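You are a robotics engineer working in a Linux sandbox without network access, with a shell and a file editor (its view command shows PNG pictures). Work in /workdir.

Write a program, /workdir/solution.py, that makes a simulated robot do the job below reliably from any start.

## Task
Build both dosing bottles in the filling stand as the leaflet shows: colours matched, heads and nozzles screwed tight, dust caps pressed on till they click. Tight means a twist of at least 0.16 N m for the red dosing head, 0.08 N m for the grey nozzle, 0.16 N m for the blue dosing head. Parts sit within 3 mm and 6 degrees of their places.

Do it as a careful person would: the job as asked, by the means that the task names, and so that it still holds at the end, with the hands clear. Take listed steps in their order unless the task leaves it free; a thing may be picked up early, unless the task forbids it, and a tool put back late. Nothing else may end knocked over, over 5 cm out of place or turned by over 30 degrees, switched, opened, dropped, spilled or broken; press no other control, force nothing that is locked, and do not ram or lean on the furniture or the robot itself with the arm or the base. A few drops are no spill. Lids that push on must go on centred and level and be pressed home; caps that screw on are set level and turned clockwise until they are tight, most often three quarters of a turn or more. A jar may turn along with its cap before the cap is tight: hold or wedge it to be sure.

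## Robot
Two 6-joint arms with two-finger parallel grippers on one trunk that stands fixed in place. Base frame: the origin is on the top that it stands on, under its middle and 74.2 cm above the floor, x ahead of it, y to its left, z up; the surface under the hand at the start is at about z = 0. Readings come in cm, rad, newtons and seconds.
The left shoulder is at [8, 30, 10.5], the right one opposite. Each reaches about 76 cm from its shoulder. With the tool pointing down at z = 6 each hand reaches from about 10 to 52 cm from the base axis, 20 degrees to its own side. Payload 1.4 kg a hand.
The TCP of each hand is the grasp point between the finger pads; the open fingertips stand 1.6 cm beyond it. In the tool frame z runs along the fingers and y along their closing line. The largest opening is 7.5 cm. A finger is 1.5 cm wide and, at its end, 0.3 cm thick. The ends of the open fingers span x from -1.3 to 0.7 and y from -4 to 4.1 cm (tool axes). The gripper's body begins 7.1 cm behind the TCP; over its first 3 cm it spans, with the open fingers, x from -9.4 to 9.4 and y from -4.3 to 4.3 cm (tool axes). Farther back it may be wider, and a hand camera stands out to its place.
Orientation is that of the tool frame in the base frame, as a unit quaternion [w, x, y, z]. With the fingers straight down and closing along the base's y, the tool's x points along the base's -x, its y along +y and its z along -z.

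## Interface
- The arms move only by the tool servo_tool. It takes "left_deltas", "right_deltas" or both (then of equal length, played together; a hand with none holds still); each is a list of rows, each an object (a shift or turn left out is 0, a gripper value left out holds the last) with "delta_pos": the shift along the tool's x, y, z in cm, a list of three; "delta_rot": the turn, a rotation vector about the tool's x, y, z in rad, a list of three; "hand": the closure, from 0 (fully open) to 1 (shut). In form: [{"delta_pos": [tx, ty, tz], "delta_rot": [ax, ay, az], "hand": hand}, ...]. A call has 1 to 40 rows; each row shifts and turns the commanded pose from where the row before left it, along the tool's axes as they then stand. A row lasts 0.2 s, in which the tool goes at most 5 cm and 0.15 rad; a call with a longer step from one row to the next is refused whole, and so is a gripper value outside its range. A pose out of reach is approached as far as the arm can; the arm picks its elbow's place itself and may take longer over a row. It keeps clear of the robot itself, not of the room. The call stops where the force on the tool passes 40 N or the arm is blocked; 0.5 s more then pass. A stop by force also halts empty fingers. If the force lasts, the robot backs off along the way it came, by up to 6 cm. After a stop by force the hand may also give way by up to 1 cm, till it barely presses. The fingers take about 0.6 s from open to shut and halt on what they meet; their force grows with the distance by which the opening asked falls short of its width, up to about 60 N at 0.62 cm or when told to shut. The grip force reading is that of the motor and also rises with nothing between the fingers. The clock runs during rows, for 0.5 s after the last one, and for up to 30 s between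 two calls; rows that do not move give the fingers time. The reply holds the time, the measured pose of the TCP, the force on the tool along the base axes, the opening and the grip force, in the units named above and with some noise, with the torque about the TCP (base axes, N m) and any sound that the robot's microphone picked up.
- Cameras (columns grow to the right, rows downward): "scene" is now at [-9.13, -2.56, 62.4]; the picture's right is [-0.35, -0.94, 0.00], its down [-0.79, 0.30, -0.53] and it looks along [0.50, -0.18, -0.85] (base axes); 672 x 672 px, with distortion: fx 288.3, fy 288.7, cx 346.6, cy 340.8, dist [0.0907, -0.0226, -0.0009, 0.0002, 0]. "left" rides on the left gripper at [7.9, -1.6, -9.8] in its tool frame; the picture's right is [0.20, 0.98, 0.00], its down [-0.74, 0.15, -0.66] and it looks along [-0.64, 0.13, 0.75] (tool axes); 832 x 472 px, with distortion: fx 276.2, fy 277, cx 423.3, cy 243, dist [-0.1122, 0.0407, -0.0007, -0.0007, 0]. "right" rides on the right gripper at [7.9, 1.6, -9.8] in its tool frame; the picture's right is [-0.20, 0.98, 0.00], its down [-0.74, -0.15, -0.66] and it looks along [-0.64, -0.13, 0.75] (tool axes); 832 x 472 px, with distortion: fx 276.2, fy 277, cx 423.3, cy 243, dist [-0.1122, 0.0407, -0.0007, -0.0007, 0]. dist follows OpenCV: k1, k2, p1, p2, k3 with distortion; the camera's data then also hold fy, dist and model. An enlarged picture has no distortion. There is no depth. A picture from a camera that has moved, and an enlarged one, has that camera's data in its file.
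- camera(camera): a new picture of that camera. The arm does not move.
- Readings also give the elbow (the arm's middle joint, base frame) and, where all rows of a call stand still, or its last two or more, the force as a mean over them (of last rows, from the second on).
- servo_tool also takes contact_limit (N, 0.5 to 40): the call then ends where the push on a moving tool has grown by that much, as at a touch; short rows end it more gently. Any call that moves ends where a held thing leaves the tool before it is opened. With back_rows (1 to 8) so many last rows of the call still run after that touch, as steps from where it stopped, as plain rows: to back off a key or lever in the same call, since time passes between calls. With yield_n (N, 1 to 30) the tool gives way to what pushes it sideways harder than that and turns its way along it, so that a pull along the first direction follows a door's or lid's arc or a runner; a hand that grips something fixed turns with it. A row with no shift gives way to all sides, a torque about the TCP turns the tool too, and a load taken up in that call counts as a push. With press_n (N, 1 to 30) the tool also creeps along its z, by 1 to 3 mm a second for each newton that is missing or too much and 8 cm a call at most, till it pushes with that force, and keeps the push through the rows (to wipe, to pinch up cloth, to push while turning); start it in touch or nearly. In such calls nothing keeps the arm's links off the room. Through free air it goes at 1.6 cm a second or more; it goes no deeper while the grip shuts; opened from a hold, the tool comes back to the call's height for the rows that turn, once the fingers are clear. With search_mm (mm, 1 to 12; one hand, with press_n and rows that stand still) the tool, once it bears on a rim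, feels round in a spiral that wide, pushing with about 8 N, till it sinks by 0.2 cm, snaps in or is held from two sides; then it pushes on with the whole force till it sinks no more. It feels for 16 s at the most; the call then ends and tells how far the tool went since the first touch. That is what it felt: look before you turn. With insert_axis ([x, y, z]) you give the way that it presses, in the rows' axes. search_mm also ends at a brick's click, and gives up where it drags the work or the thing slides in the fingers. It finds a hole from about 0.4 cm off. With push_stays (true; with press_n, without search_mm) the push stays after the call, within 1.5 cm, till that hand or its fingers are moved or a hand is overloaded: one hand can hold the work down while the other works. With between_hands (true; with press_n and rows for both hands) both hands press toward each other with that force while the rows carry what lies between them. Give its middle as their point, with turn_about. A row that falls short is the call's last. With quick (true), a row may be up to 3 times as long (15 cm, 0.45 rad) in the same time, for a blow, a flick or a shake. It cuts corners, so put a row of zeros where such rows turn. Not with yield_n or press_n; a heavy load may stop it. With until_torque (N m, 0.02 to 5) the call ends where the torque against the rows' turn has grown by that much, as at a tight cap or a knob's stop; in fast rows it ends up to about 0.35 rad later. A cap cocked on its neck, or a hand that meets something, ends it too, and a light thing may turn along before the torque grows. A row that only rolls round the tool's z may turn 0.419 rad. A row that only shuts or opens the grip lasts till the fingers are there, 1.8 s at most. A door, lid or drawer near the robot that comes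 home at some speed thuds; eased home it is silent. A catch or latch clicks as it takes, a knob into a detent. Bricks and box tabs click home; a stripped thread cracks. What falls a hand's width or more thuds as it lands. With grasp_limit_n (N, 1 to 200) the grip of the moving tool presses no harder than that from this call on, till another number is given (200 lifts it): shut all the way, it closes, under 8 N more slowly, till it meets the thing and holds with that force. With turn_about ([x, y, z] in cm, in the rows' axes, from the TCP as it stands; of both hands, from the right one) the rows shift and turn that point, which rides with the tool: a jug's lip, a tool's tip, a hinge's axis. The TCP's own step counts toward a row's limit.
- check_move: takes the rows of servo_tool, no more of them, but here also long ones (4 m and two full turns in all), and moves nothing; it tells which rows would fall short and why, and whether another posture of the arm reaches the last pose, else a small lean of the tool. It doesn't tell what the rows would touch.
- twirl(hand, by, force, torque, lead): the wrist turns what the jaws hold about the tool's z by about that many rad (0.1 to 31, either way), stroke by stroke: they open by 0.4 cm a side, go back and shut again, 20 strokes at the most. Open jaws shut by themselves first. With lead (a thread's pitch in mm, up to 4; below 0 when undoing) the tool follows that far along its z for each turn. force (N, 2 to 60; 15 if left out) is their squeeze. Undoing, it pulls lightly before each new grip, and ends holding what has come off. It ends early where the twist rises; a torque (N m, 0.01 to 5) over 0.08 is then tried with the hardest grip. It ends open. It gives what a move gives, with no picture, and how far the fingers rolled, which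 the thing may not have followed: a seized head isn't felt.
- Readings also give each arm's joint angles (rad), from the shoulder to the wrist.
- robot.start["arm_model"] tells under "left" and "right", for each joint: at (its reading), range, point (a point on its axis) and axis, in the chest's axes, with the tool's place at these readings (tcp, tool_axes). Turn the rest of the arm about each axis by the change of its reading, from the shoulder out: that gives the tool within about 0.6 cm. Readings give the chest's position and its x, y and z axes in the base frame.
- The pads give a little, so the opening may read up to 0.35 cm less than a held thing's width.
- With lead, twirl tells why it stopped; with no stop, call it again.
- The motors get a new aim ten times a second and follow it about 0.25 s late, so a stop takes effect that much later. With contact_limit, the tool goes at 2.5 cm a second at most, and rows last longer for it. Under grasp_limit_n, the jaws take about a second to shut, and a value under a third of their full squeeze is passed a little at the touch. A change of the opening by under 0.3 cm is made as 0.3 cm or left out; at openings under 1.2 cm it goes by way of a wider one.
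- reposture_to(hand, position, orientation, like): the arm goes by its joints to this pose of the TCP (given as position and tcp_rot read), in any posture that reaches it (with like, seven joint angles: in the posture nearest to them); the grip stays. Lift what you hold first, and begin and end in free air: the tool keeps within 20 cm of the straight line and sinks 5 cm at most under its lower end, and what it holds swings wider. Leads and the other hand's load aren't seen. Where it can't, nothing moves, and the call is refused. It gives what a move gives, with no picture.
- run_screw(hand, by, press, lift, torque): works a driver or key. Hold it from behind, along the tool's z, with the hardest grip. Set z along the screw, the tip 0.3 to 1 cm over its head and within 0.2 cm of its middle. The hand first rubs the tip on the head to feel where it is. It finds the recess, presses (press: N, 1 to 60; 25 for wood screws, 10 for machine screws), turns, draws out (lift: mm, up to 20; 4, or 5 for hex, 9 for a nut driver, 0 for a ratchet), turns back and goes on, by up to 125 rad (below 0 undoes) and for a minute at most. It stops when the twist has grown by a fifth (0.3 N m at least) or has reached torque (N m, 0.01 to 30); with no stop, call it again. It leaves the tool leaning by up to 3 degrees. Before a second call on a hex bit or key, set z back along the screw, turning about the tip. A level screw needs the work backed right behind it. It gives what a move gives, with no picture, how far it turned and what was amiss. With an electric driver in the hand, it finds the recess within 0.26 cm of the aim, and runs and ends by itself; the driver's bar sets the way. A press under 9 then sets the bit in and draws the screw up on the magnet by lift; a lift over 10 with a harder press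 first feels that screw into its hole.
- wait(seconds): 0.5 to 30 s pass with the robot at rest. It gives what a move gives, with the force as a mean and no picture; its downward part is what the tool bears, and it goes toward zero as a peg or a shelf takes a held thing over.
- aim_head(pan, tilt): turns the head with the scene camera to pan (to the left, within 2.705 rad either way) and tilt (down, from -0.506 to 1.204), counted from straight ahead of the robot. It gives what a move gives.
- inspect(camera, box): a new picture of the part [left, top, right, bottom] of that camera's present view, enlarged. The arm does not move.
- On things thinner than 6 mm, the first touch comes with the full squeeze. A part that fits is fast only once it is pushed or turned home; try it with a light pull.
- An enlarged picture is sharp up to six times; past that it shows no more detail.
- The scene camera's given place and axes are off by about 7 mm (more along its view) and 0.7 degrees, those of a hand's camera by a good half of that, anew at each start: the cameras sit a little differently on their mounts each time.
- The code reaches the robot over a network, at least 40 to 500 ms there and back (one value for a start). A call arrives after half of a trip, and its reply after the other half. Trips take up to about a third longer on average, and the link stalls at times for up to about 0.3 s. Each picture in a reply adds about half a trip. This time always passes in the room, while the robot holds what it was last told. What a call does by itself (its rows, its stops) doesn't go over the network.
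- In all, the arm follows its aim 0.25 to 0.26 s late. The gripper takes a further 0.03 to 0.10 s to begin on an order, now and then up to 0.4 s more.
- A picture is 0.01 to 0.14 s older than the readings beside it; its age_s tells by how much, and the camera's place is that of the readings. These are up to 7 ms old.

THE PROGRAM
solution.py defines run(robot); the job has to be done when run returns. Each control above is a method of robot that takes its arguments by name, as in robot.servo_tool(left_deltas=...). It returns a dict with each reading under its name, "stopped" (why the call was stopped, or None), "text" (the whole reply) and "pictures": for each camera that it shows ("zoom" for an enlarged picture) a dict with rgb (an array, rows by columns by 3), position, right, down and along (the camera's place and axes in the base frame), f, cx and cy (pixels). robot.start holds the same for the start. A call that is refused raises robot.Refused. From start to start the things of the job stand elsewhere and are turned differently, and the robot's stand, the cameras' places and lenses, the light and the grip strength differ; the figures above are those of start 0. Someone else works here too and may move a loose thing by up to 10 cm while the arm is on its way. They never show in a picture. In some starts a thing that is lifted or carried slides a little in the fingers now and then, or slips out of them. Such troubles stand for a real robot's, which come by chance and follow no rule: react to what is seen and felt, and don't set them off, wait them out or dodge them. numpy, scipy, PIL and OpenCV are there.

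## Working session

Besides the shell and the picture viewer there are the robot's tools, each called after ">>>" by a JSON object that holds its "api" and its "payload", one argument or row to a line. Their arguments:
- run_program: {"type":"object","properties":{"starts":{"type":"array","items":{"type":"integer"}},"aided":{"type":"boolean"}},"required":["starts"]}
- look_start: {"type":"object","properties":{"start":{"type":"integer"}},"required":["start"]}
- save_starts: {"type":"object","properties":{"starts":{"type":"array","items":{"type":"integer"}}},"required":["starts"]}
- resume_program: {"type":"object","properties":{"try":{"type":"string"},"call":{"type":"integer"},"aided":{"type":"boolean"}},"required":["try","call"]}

Start 0 reads:
t: 0.0
left_position: [39.86, 29.35, 11.63]
left_tcp_rot: [-0.003, -0.002, 1.0, -0.006]
left_force: [-0.4, 0.5, -0.1]
left_moment: [-0.01, 0.0, 0.0]
left_opening: 7.5
left_finger_force: 0.2
left_joint angles: [0.012, 0.438, 0.0, 1.323, 1.386, 1.559, 0.014]
left_elbow: [19.19, 29.81, 34.39]
right_position: [8.38, -63.94, 12.35]
right_tcp_rot: [-0.001, 0.011, 1.0, -0.002]
right_force: [1.0, 0.0, -0.7]
right_moment: [-0.01, 0.02, 0.01]
right_opening: 7.5
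right_finger_force: 0.1
right_joint angles: [-1.374, 0.284, 0.0, 1.506, 1.347, 1.573, -1.351]
right_elbow: [7.9, -39.21, 35.81]
chest position: [-0.01, 0.01, 10.5]
chest axes: [[1.0, 0.0, 0.0], [0.0, 1.0, 0.0], [0.0, 0.0, 1.0]]
head pan, tilt: [-0.356, 1.012]
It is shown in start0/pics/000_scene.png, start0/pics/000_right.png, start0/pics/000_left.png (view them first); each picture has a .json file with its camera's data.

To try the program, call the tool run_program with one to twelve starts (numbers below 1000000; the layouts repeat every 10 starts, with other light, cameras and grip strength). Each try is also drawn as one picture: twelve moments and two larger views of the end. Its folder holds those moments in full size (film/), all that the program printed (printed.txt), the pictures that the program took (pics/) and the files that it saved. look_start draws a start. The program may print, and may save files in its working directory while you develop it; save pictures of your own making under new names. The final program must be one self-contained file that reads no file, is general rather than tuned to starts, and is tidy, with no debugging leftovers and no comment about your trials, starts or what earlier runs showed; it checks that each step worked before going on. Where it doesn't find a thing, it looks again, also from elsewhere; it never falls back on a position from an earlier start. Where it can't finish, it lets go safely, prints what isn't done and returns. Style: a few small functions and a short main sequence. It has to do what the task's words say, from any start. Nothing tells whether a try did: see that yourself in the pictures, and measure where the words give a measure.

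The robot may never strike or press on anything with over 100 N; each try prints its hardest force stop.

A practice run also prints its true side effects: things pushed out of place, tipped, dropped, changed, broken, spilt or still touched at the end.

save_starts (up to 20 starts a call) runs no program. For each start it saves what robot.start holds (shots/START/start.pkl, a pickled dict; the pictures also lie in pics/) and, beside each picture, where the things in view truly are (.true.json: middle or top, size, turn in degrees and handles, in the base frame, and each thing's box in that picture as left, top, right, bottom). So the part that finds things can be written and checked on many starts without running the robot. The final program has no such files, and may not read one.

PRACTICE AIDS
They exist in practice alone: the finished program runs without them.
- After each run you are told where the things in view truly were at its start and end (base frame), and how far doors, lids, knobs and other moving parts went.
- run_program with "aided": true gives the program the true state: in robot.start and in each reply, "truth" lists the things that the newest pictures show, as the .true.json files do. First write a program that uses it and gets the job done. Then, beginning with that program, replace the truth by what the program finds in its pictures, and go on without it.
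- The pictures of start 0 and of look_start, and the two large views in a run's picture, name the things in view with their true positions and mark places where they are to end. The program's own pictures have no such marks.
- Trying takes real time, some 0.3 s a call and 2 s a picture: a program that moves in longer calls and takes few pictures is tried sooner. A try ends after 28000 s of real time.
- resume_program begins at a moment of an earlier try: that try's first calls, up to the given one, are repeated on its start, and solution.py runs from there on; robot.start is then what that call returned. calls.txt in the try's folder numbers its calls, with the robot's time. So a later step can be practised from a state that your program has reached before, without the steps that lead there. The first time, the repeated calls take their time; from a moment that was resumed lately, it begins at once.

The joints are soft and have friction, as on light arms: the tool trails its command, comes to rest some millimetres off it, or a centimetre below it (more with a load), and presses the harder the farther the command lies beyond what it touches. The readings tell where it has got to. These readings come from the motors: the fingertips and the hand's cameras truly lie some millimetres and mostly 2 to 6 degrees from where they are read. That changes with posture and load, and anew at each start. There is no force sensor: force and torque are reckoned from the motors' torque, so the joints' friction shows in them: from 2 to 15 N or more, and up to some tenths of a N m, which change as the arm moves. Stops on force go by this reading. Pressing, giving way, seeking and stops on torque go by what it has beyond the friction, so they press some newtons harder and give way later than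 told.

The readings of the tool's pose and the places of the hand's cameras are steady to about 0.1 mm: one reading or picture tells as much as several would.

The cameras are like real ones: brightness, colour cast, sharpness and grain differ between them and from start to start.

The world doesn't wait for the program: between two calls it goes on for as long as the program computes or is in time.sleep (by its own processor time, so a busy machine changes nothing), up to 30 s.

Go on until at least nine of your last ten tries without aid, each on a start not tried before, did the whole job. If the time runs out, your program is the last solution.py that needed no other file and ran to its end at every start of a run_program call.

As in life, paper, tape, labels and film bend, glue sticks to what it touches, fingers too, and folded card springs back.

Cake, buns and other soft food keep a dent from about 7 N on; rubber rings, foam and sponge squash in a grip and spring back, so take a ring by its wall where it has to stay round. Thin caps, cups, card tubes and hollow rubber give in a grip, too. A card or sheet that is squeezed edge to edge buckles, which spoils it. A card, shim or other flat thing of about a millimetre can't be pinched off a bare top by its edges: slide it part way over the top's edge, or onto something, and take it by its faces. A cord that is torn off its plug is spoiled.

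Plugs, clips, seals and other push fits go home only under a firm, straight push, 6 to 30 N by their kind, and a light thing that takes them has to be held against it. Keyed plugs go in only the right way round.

```bash
cd /workdir; ls -laR . | head -50; cat start0/pics/*.json; nproc; free -g; python3 -c "import numpy, scipy, cv2, PIL; print(numpy.__version__, scipy.__version__, cv2.__version__, PIL.__version__)"; python3 --version
```

```text
.:
total 16
drwxr-xr-x  4 agent agent 4096 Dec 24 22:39 .
drwxr-xr-x 22 root  root  4096 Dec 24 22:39 ..
drwxr-xr-x  2 agent agent 4096 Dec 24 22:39 pics
drwxr-xr-x  3 agent agent 4096 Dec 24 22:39 start0

./pics:
total 8
drwxr-xr-x 2 agent agent 4096 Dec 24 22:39 .
drwxr-xr-x 4 agent agent 4096 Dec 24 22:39 ..

./start0:
total 12
drwxr-xr-x 3 agent agent 4096 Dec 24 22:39 .
drwxr-xr-x 4 agent agent 4096 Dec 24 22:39 ..
drwxr-xr-x 2 agent agent 4096 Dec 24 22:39 pics

./start0/pics:
total 1608
drwxr-xr-x 2 agent agent   4096 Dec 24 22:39 .
drwxr-xr-x 3 agent agent   4096 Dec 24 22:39 ..
-rw-r--r-- 1 agent agent    276 Jan  1  1970 000_left.json
-rw-r--r-- 1 agent agent 499282 Jan  1  1970 000_left.png
-rw-r--r-- 1 agent agent    277 Jan  1  1970 000_right.json
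-rw-r--r-- 1 agent agent 579071 Jan  1  1970 000_right.png
-rw-r--r-- 1 agent agent    274 Jan  1  1970 000_scene.json
-rw-r--r-- 1 agent agent 543545 Jan  1  1970 000_scene.png
{"position": [32.04, 27.84, 21.58], "right": [-0.2028, 0.9792, -0.0095], "down": [0.7425, 0.1601, 0.6505], "along": [0.6384, 0.1249, -0.7595], "f": 276.2, "cx": 423.3, "cy": 243.0, "fy": 277.0, "dist": [-0.1122, 0.0407, -0.0007, -0.0007, 0], "model": "radial", "age_s": 0.039}{"position": [0.57, -62.08, 22.14], "right": [0.2285, 0.9736, -0.0033], "down": [0.7349, -0.1703, 0.6564], "along": [0.6385, -0.1524, -0.7544], "f": 276.2, "cx": 423.3, "cy": 243.0, "fy": 277.0, "dist": [-0.1122, 0.0407, -0.0007, -0.0007, 0], "model": "radial", "age_s": 0.024}{"position": [-9.13, -2.56, 62.4], "right": [-0.3484, -0.9374, 0.0], "down": [-0.7945, 0.2953, -0.5306], "along": [0.4973, -0.1848, -0.8476], "f": 288.3, "cx": 346.6, "cy": 340.8, "fy": 288.7, "dist": [0.0907, -0.0226, -0.0009, 0.0002, 0], "model": "radial", "age_s": 0.047}2
               total        used        free      shared  buff/cache   available
Mem:               3           0           3           0           0           3
Swap:              0           0           0
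2.3.5 1.16.1 4.12.0 12.3.0
Python 3.13.15
```

View /workdir/start0/pics/000_scene.png

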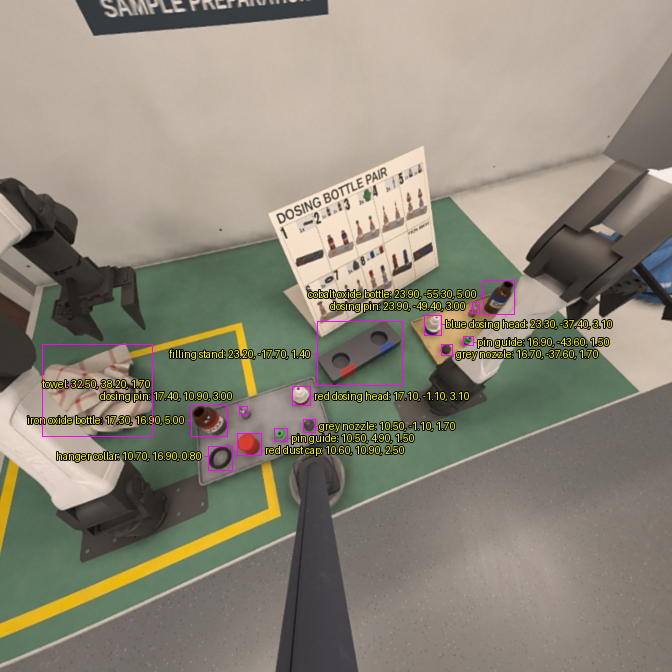

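View /workdir/start0/pics/000_left.png

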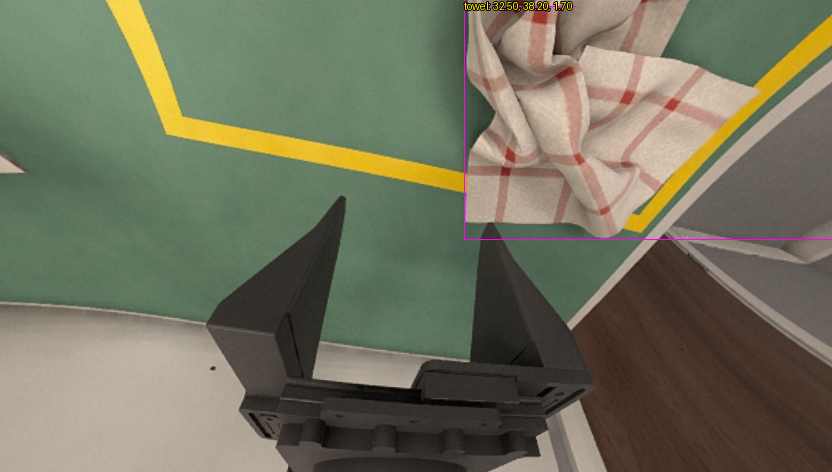

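View /workdir/start0/pics/000_right.png

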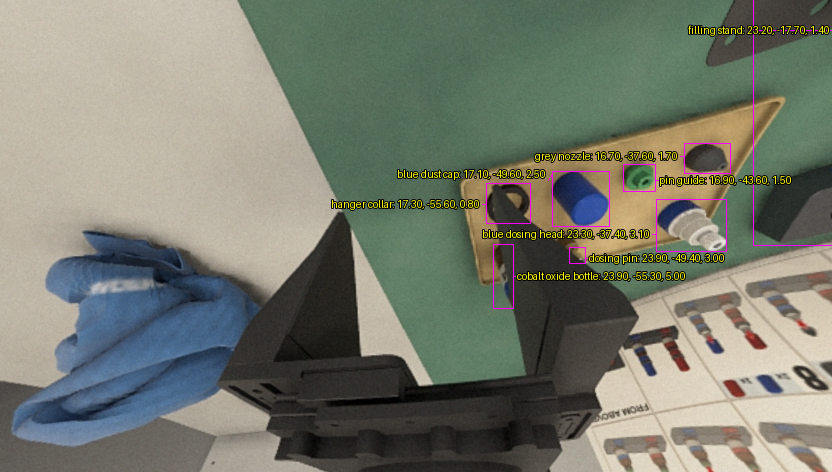

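>>> {"api": "save_starts", "payload": {
  "starts": [0,1,2,3,4,5,6,7,8,9,10,11,12,13,14,15,16,17,18,19]
}}

```text
shots/0: start.pkl, pics/000_scene.true.json, pics/000_right.true.json, pics/000_left.true.json
shots/1: start.pkl, pics/000_scene.true.json, pics/000_right.true.json, pics/000_left.true.json
shots/2: start.pkl, pics/000_scene.true.json, pics/000_right.true.json, pics/000_left.true.json
shots/3: start.pkl, pics/000_scene.true.json, pics/000_right.true.json, pics/000_left.true.json
shots/4: start.pkl, pics/000_scene.true.json, pics/000_right.true.json, pics/000_left.true.json
shots/5: start.pkl, pics/000_scene.true.json, pics/000_right.true.json, pics/000_left.true.json
shots/6: start.pkl, pics/000_scene.true.json, pics/000_right.true.json, pics/000_left.true.json
shots/7: start.pkl, pics/000_scene.true.json, pics/000_right.true.json, pics/000_left.true.json
shots/8: start.pkl, pics/000_scene.true.json, pics/000_right.true.json, pics/000_left.true.json
shots/9: start.pkl, pics/000_scene.true.json, pics/000_right.true.json, pics/000_left.true.json
shots/10: start.pkl, pics/000_scene.true.json, pics/000_right.true.json, pics/000_left.true.json
shots/11: start.pkl, pics/000_scene.true.json, pics/000_right.true.json, pics/000_left.true.json
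shots/12: start.pkl, pics/000_scene.true.json, pics/000_right.true.json, pics/000_left.true.json
shots/13: start.pkl, pics/000_scene.true.json, pics/000_right.true.json, pics/000_left.true.json
shots/14: start.pkl, pics/000_scene.true.json, pics/000_right.true.json, pics/000_left.true.json
shots/15: start.pkl, pics/000_scene.true.json, pics/000_right.true.json, pics/000_left.true.json
shots/16: start.pkl, pics/000_scene.true.json, pics/000_right.true.json, pics/000_left.true.json
shots/17: start.pkl, pics/000_scene.true.json, pics/000_right.true.json, pics/000_left.true.json
shots/18: start.pkl, pics/000_scene.true.json, pics/000_right.true.json, pics/000_left.true.json
shots/19: start.pkl, pics/000_scene.true.json, pics/000_right.true.json, pics/000_left.true.json
```

```bash
cd /workdir; cat > solution.py <<'EOF'
def run(robot):
    print(robot.start.keys())
    print(robot.start["text"])
    print(robot.start["arm_model"])
    print([m for m in dir(robot) if not m.startswith('_')])
    for box in ([260,140,450,330],[265,170,355,260],[340,140,440,240],[290,240,380,330],[360,210,450,300],[180,370,330,500],[310,310,410,400],[410,270,530,380]):
        r = robot.inspect(camera="scene", box=box)
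        print(r.keys(), {k:(v if k!='rgb' else v.shape) for k,v in r["pictures"]["zoom"].items()})
    print(r["text"])
EOF
```

```text
(no output)
```

>>> {"api": "run_program", "payload": {
  "starts": [0],
  "aided": true
}}

```text
start 0: the program ran to its end; ended at 3 s after 8 calls; force stops 0; side effects: none; picture: runs/002_start0/film.png
truly, at the start (base frame, cm): filling stand middle [23.2, -17.7, 1.4], turned -76.0 degrees; iron oxide bottle middle [17.3, 16.9, 5.0], turned -91.0 degrees; pin guide middle [10.5, 4.9, 1.5], turned -91.0 degrees; dosing pin middle [17.4, 10.9, 3.0], turned -91.0 degrees; hanger collar middle [10.7, 16.9, 0.8], turned -91.0 degrees; cobalt oxide bottle middle [23.9, -55.3, 5.0], turned -88.0 degrees; pin guide middle [16.9, -43.6, 1.5], turned -88.0 degrees; dosing pin middle [23.9, -49.4, 3.0], turned -88.0 degrees; hanger collar middle [17.3, -55.6, 0.8], turned -88.0 degrees; red dosing head middle [17.1, -1.1, 3.1], turned 89.0 degrees; grey nozzle middle [10.5, -1.1, 1.7], turned 89.0 degrees; red dust cap middle [10.6, 10.9, 2.5], turned 89.0 degrees; blue dosing head middle [23.3, -37.4, 3.1], turned 92.0 degrees; grey nozzle middle [16.7, -37.6, 1.7], turned 92.0 degrees; blue dust cap middle [17.1, -49.6, 2.5], turned 92.0 degrees; towel middle [32.5, 38.2, 1.7], its own corners [[28.6, 30.9, 0.1], [24.9, 40.5, 0.1], [29.6, 52.8, 0.1], [45.9, 35.1, 0.1]], 34% lying open
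truly, at the end (base frame, cm): filling stand middle [23.2, -17.7, 1.4], turned -76.0 degrees; iron oxide bottle middle [17.3, 16.9, 5.0], turned -91.0 degrees; pin guide middle [10.5, 4.9, 1.5], turned -91.0 degrees; dosing pin middle [17.4, 10.9, 3.0], turned -91.0 degrees; hanger collar middle [10.7, 16.9, 0.8], turned -91.0 degrees; cobalt oxide bottle middle [23.9, -55.3, 5.0], turned -88.0 degrees; pin guide middle [16.9, -43.6, 1.5], turned -88.0 degrees; dosing pin middle [23.9, -49.4, 3.0], turned -88.0 degrees; hanger collar middle [17.3, -55.6, 0.8], turned -88.0 degrees; red dosing head middle [17.1, -1.1, 3.1], turned 89.0 degrees; grey nozzle middle [10.5, -1.1, 1.7], turned 89.0 degrees; red dust cap middle [10.6, 10.9, 2.5], turned 89.0 degrees; blue dosing head middle [23.3, -37.4, 3.1], turned 92.0 degrees; grey nozzle middle [16.7, -37.6, 1.7], turned 92.0 degrees; blue dust cap middle [17.1, -49.6, 2.5], turned 92.0 degrees; towel middle [32.5, 38.2, 1.7], its own corners [[28.6, 30.9, 0.1], [24.9, 40.5, 0.1], [29.6, 52.8, 0.1], [45.9, 35.1, 0.1]], 34% lying open
57 times; it has an f, cx and cy of its own', 'truth', 'pictures']) {'position': array([-9.13, -2.56, 62.4 ]), 'right': array([-0.3484, -0.9374,  0.    ]), 'down': array([-0.7945,  0.2953, -0.5306]), 'along': array([ 0.4973, -0.1848, -0.8476]), 'f': 2182.2, 'cx': 608.9, 'cy': 1264.1, 'age_s': 0.035, 'rgb': (672, 672, 3)}
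dict_keys(['stopped', 'text', '6.84 times; it has an f, cx and cy of its own', 'truth', 'pictures']) {'position': array([-9.13, -2.56, 62.4 ]), 'right': array([-0.3484, -0.9374,  0.    ]), 'down': array([-0.7945,  0.2953, -0.5306]), 'along': array([ 0.4973, -0.1848, -0.8476]), 'f': 1973.4, 'cx': 44.7, 'cy': 1334.9, 'age_s': 0.027, 'rgb': (672, 672, 3)}
dict_keys(['stopped', 'text', '7.49 times; it has an f, cx and cy of its own', 'truth', 'pictures']) {'position': array([-9.13, -2.56, 62.4 ]), 'right': array([-0.3484, -0.9374,  0.    ]), 'down': array([-0.7945,  0.2953, -0.5306]), 'along': array([ 0.4973, -0.1848, -0.8476]), 'f': 2159.7, 'cx': 422.1, 'cy': 748.6, 'age_s': 0.046, 'rgb': (672, 672, 3)}
dict_keys(['stopped', 'text', '7.56 times; it has an f, cx and cy of its own', 'truth', 'pictures']) {'position': array([-9.13, -2.56, 62.4 ]), 'right': array([-0.3484, -0.9374,  0.    ]), 'down': array([-0.7945,  0.2953, -0.5306]), 'along': array([ 0.4973, -0.1848, -0.8476]), 'f': 2180.3, 'cx': -99.7, 'cy': 972.9, 'age_s': 0.025, 'rgb': (672, 672, 3)}
dict_keys(['stopped', 'text', '4.60 times; it has an f, cx and cy of its own', 'truth', 'pictures']) {'position': array([-9.13, -2.56, 62.4 ]), 'right': array([-0.3484, -0.9374,  0.    ]), 'down': array([-0.7945,  0.2953, -0.5306]), 'along': array([ 0.4973, -0.1848, -0.8476]), 'f': 1327.0, 'cx': 746.7, 'cy': -87.3, 'age_s': 0.023, 'rgb': (672, 672, 3)}
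dict_keys(['stopped', 'text', '6.74 times; it has an f, cx and cy of its own', 'truth', 'pictures']) {'position': array([-9.13, -2.56, 62.4 ]), 'right': array([-0.3484, -0.9374,  0.    ]), 'down': array([-0.7945,  0.2953, -0.5306]), 'along': array([ 0.4973, -0.1848, -0.8476]), 'f': 1942.9, 'cx': 246.4, 'cy': 240.9, 'age_s': 0.042, 'rgb': (672, 672, 3)}
dict_keys(['stopped', 'text', '5.85 times; it has an f, cx and cy of its own', 'truth', 'pictures']) {'position': array([-9.13, -2.56, 62.4 ]), 'right': array([-0.3484, -0.9374,  0.    ]), 'down': array([-0.7945,  0.2953, -0.5306]), 'along': array([ 0.4973, -0.1848, -0.8476]), 'f': 1685.3, 'cx': -366.9, 'cy': 426.6, 'age_s': 0.028, 'rgb': (672, 672, 3)}
5.85 times; it has an f, cx and cy of its own
```

```bash
cd /workdir; ls -R runs | head -50; head -c 6000 runs/002_start0/printed.txt; cat runs/002_start0/calls.txt; ls shots/0 shots/0/pics; cat shots/0/pics/000_scene.true.json
```

```text
runs:
002_start0

runs/002_start0:
calls.txt
film
film.png
pics
printed.txt
solution.py

runs/002_start0/film:
00_0s.png
01_0s.png
02_0s.png
03_0s.png
04_0s.png
05_0s.png
06_3s.png
07_3s.png
08_3s.png
09_3s.png
10_3s.png
11_3s.png

runs/002_start0/pics:
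000_left.json
000_left.png
000_right.json
000_right.png
000_scene.json
000_scene.png
001_zoom.json
001_zoom.png
002_zoom.json
002_zoom.png
003_zoom.json
003_zoom.png
004_zoom.json
004_zoom.png
005_zoom.json
005_zoom.png
006_zoom.json
006_zoom.png
007_zoom.json
007_zoom.png
008_zoom.json
008_zoom.png
dict_keys(['stopped', 'text', 't', 'left_position', 'left_tcp_rot', 'left_force', 'left_moment', 'left_opening', 'left_finger_force', 'left_joint angles', 'left_elbow', 'right_position', 'right_tcp_rot', 'right_force', 'right_moment', 'right_opening', 'right_finger_force', 'right_joint angles', 'right_elbow', 'chest position', 'chest axes', 'head pan, tilt', 'truth', 'pictures', 'arm_model'])
t: 0.0
left_position: [39.86, 29.35, 11.63]
left_tcp_rot: [-0.003, -0.002, 1.0, -0.006]
left_force: [-0.4, 0.5, -0.1]
left_moment: [-0.01, 0.0, 0.0]
left_opening: 7.5
left_finger_force: 0.2
left_joint angles: [0.012, 0.438, 0.0, 1.323, 1.386, 1.559, 0.014]
left_elbow: [19.19, 29.81, 34.39]
right_position: [8.38, -63.94, 12.35]
right_tcp_rot: [-0.001, 0.011, 1.0, -0.002]
right_force: [1.0, 0.0, -0.7]
right_moment: [-0.01, 0.02, 0.01]
right_opening: 7.5
right_finger_force: 0.1
right_joint angles: [-1.374, 0.284, 0.0, 1.506, 1.347, 1.573, -1.351]
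right_elbow: [7.9, -39.21, 35.81]
chest position: [-0.01, 0.01, 10.5]
chest axes: [[1.0, 0.0, 0.0], [0.0, 1.0, 0.0], [0.0, 0.0, 1.0]]
head pan, tilt: [-0.356, 1.012]
{'left': {'at': [0.01152, 0.43808, 0.0, 1.32383, 1.38544, 1.55928, 0.01449], 'range': [[-2.58309, 3.01942], [-1.53589, 2.05949], [0.0, 0.0], [0.03491, 3.05433], [-1.53589, 1.53589], [0.03491, 3.10669], [-2.05949, 2.05949]], 'point': [[6.0, 30.0, -4.09], [8.0, 29.97, 0.0], [8.0, 29.97, 0.0], [19.2, 29.85, 23.91], [44.39, 29.56, 25.15], [48.3, 29.52, 17.72], [44.33, 29.52, 14.22]], 'axis': [[0.0, 0.0, -1.0], [0.0114, 0.9999, 0.0], [0.0, 0.0, 0.0], [0.0114, 0.9999, 0.0], [0.0114, 0.9999, 0.0], [0.9999, -0.0114, -0.0059], [0.006, 0.0115, 0.9999]], 'slides': [False, False, False, False, False, False, False], 'tcp': [39.85, 29.36, 1.14], 'tool_axes': [[-1.0, -0.003, 0.006], [-0.0031, 0.9999, -0.0115], [-0.006, -0.0115, -0.9999]]}, 'right': {'at': [-1.37305, 0.28466, 0.0, 1.50535, 1.34809, 1.57272, -1.35019], 'range': [[-2.58309, 3.01942], [-1.53589, 2.05949], [0.0, 0.0], [0.03491, 3.05433], [-1.53589, 1.53589], [0.03491, 3.10669], [-2.05949, 2.05949]], 'point': [[6.0, -30.0, -4.09], [6.4, -31.96, 0.0], [6.4, -31.96, 0.0], [7.85, -39.23, 25.34], [12.81, -63.96, 25.87], [13.58, -67.86, 18.48], [12.8, -64.0, 14.94]], 'axis': [[0.0, 0.0, 1.0], [0.9805, 0.1965, 0.0], [0.0, 0.0, 0.0], [0.9805, 0.1965, 0.0], [0.9805, 0.1965, 0.0], [-0.1965, 0.9805, -0.0034], [-0.0012, -0.0037, -1.0]], 'slides': [False, False, False, False, False, False, False], 'tcp': [8.39, -63.94, 1.84], 'tool_axes': [[-0.9997, 0.0229, 0.0012], [0.0229, 0.9997, -0.0037], [-0.0012, -0.0037, -1.0]]}}
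['Refused', 'start']
dict_keys(['stopped', 'text', '3.57 times; it has an f, cx and cy of its own', 'truth', 'pictures']) {'position': array([-9.13, -2.56, 62.4 ]), 'right': array([-0.3484, -0.9374,  0.    ]), 'down': array([-0.7945,  0.2953, -0.5306]), 'along': array([ 0.4973, -0.1848, -0.8476]), 'f': 1029.5, 'cx': 306.8, 'cy': 699.8, 'age_s': 0.026, 'rgb': (672, 672, 3)}
dict_keys(['stopped', 'text', '7.57 times; it has an f, cx and cy of its own', 'truth', 'pictures']) {'position': array([-9.13, -2.56, 62.4 ]), 'right': array([-0.3484, -0.9374,  0.    ]), 'down': array([-0.7945,  0.2953, -0.5306]), 'along': array([ 0.4973, -0.1848, -0.8476]), 'f': 2182.2, 'cx': 608.9, 'cy': 1264.1, 'age_s': 0.035, 'rgb': (672, 672, 3)}
dict_keys(['stopped', 'text', '6.84 times; it has an f, cx and cy of its own', 'truth', 'pictures']) {'position': array([-9.13, -2.56, 62.4 ]), 'right': array([-0.3484, -0.9374,  0.    ]), 'down': array([-0.7945,  0.2953, -0.5306]), 'along': array([ 0.4973, -0.1848, -0.8476]), 'f': 1973.4, 'cx': 44.7, 'cy': 1334.9, 'age_s': 0.027, 'rgb': (672, 672, 3)}
dict_keys(['stopped', 'text', '7.49 times; it has an f, cx and cy of its own', 'truth', 'pictures']) {'position': array([-9.13, -2.56, 62.4 ]), 'right': array([-0.3484, -0.9374,  0.    ]), 'down': array([-0.7945,  0.2953, -0.5306]), 'along': array([ 0.4973, -0.1848, -0.8476]), 'f': 2159.7, 'cx': 422.1, 'cy': 748.6, 'age_s': 0.046, 'rgb': (672, 672, 3)}
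dict_keys(['stopped', 'text', '7.56 times; it has an f, cx and cy of its own', 'truth', 'pictures']) {'position': array([-9.13, -2.56, 62.4 ]), 'right': array([-0.3484, -0.9374,  0.    ]), 'down': array([-0.7945,  0.2953, -0.5306]), 'along': array([ 0.4973, -0.1848, -0.8476]), 'f': 2180.3, 'cx': -99.7, 'cy': 972.9, 'age_s': 0.025, 'rgb': (672, 672, 3)}
dict_keys(['stopped', 'text', '4.60 times; it has an f, cx and cy of its own', 'truth', 'pictures']) {'position': array([-9.13, -2.56, 62.4 ]), 'right': array([-0.3484, -0.9374,  0.    ]), 'down': array([-0.7945,  0.2953, -0.5306]), 'along': array([ 0.4973, -0.1848, -0.8476]), 'f': 1327.0, 'cx': 746.7, 'cy': -87.3, 'age_s': 0.023, 'rgb': (672, 672, 3)}
dict_keys(['stopped', 'text', '6.74 times; it has an f, cx and cy of its own', 'truth', 'pictures']) {'position': array([-9.13, -2.56, 62.4 ]), 'right': array([-0.3484, -0.9374,  0.    ]), 'down': array([-0.7945,  0.2953, -0.5306]), 'along': array([ 0.4973, -0.1848, -0.8476]), 'f': 1942.9, 'cx': 246.4, 'cy': 240.9, 'age_s': 0.042, 'rgb': (672, 672, 3)}
dict_keys(['stopped', 'text', '5.85 times; it has an f, cx and cy of its own', 'truth', 'pictures']) {'position': array([-9.13, -2.56, 62.4 ]), 'right': array([-0.3484, -0.9374,  0.    ]), 'down': array([-0.7945,  0.2953, -0.5306]), 'along': array([ 0.4973, -0.1848, -0.8476]), 'f': 1685.3, 'cx': -366.9, 'cy': 426.6, 'age_s': 0.028, 'rgb': (672, 672, 3)}
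5.85 times; it has an f, cx and cy of its own
1 0.2 s inspect
2 0.6 s inspect
3 1.1 s inspect
4 1.5 s inspect
5 1.9 s inspect
6 2.2 s inspect
7 2.7 s inspect
8 3.1 s inspect
shots/0:
pics
start.pkl

shots/0/pics:
000_left.json
000_left.png
000_left.true.json
000_right.json
000_right.png
000_right.true.json
000_scene.json
000_scene.png
000_scene.true.json
{"time_s": 0.0, "things": [{"name": "filling stand", "centre": [23.2, -17.7, 1.4], "size": [20.0, 7.2, 2.8], "yaw": -76.0, "tilt": 0, "foot_top_z": [0.0, 2.8], "box": [317, 321, 402, 385]}, {"name": "iron oxide bottle", "centre": [17.3, 16.9, 5.0], "size": [4.0, 4.0, 9.2], "yaw": -91.0, "tilt": 0, "foot_top_z": [0.4, 9.6], "box": [191, 405, 227, 436]}, {"name": "pin guide", "centre": [10.5, 4.9, 1.5], "size": [2.4, 2.4, 2.2], "yaw": -91.0, "tilt": 0, "foot_top_z": [0.4, 2.6], "box": [274, 428, 287, 441]}, {"name": "dosing pin", "centre": [17.4, 10.9, 3.0], "size": [1.2, 1.2, 5.2], "yaw": -91.0, "tilt": 0, "foot_top_z": [0.4, 5.6], "box": [239, 406, 247, 414]}, {"name": "hanger collar", "centre": [10.7, 16.9, 0.8], "size": [4.0, 3.8, 0.8], "yaw": -91.0, "tilt": 0, "foot_top_z": [0.4, 1.3], "box": [208, 446, 232, 470]}, {"name": "cobalt oxide bottle", "centre": [23.9, -55.3, 5.0], "size": [4.0, 4.0, 9.2], "yaw": -88.0, "tilt": 0, "foot_top_z": [0.4, 9.6], "box": [483, 280, 514, 314]}, {"name": "pin guide", "centre": [16.9, -43.6, 1.5], "size": [2.4, 2.4, 2.2], "yaw": -88.0, "tilt": 0, "foot_top_z": [0.4, 2.6], "box": [463, 336, 473, 345]}, {"name": "dosing pin", "centre": [23.9, -49.4, 3.0], "size": [1.2, 1.2, 5.2], "yaw": -88.0, "tilt": 0, "foot_top_z": [0.4, 5.6], "box": [472, 302, 479, 313]}, {"name": "hanger collar", "centre": [17.3, -55.6, 0.8], "size": [4.0, 3.8, 0.8], "yaw": -88.0, "tilt": 0, "foot_top_z": [0.4, 1.3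]}, {"name": "red dosing head", "centre": [17.1, -1.1, 3.1], "size": [3.6, 3.6, 5.4], "yaw": 89.0, "tilt": 0, "foot_top_z": [0.4, 5.8], "box": [292, 386, 310, 405]}, {"name": "grey nozzle", "centre": [10.5, -1.1, 1.7], "size": [2.3, 2.3, 2.6], "yaw": 89.0, "tilt": 0, "foot_top_z": [0.4, 3.0], "box": [303, 419, 315, 432]}, {"name": "red dust cap", "centre": [10.6, 10.9, 2.5], "size": [3.2, 3.2, 4.2], "yaw": 89.0, "tilt": 0, "foot_top_z": [0.4, 4.6], "box": [237, 433, 261, 455]}, {"name": "blue dosing head", "centre": [23.3, -37.4, 3.1], "size": [3.6, 3.6, 5.4], "yaw": 92.0, "tilt": 0, "foot_top_z": [0.4, 5.8], "box": [424, 315, 441, 335]}, {"name": "grey nozzle", "centre": [16.7, -37.6, 1.7], "size": [2.3, 2.3, 2.6], "yaw": 92.0, "tilt": 0, "foot_top_z": [0.4, 3.0], "box": [441, 344, 452, 355]}, {"name": "blue dust cap", "centre": [17.1, -49.6, 2.5], "size": [3.2, 3.2, 4.2], "yaw": 92.0, "tilt": 0, "foot_top_z": [0.4, 4.6]}, {"name": "towel", "centre": [32.5, 38.2, 1.7], "corners": [[29.6, 52.8, 0.1], [26.2, 29.6, 0.2], [45.9, 35.1, 0.1], [41.6, 48.9, 2.4]], "top_z": 5.2, "own_corners": [[28.6, 30.9, 0.1], [24.9, 40.5, 0.1], [29.6, 52.8, 0.1], [45.9, 35.1, 0.1]], "lies_open": 0.34, "box": [42, 344, 152, 436]}]}
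```

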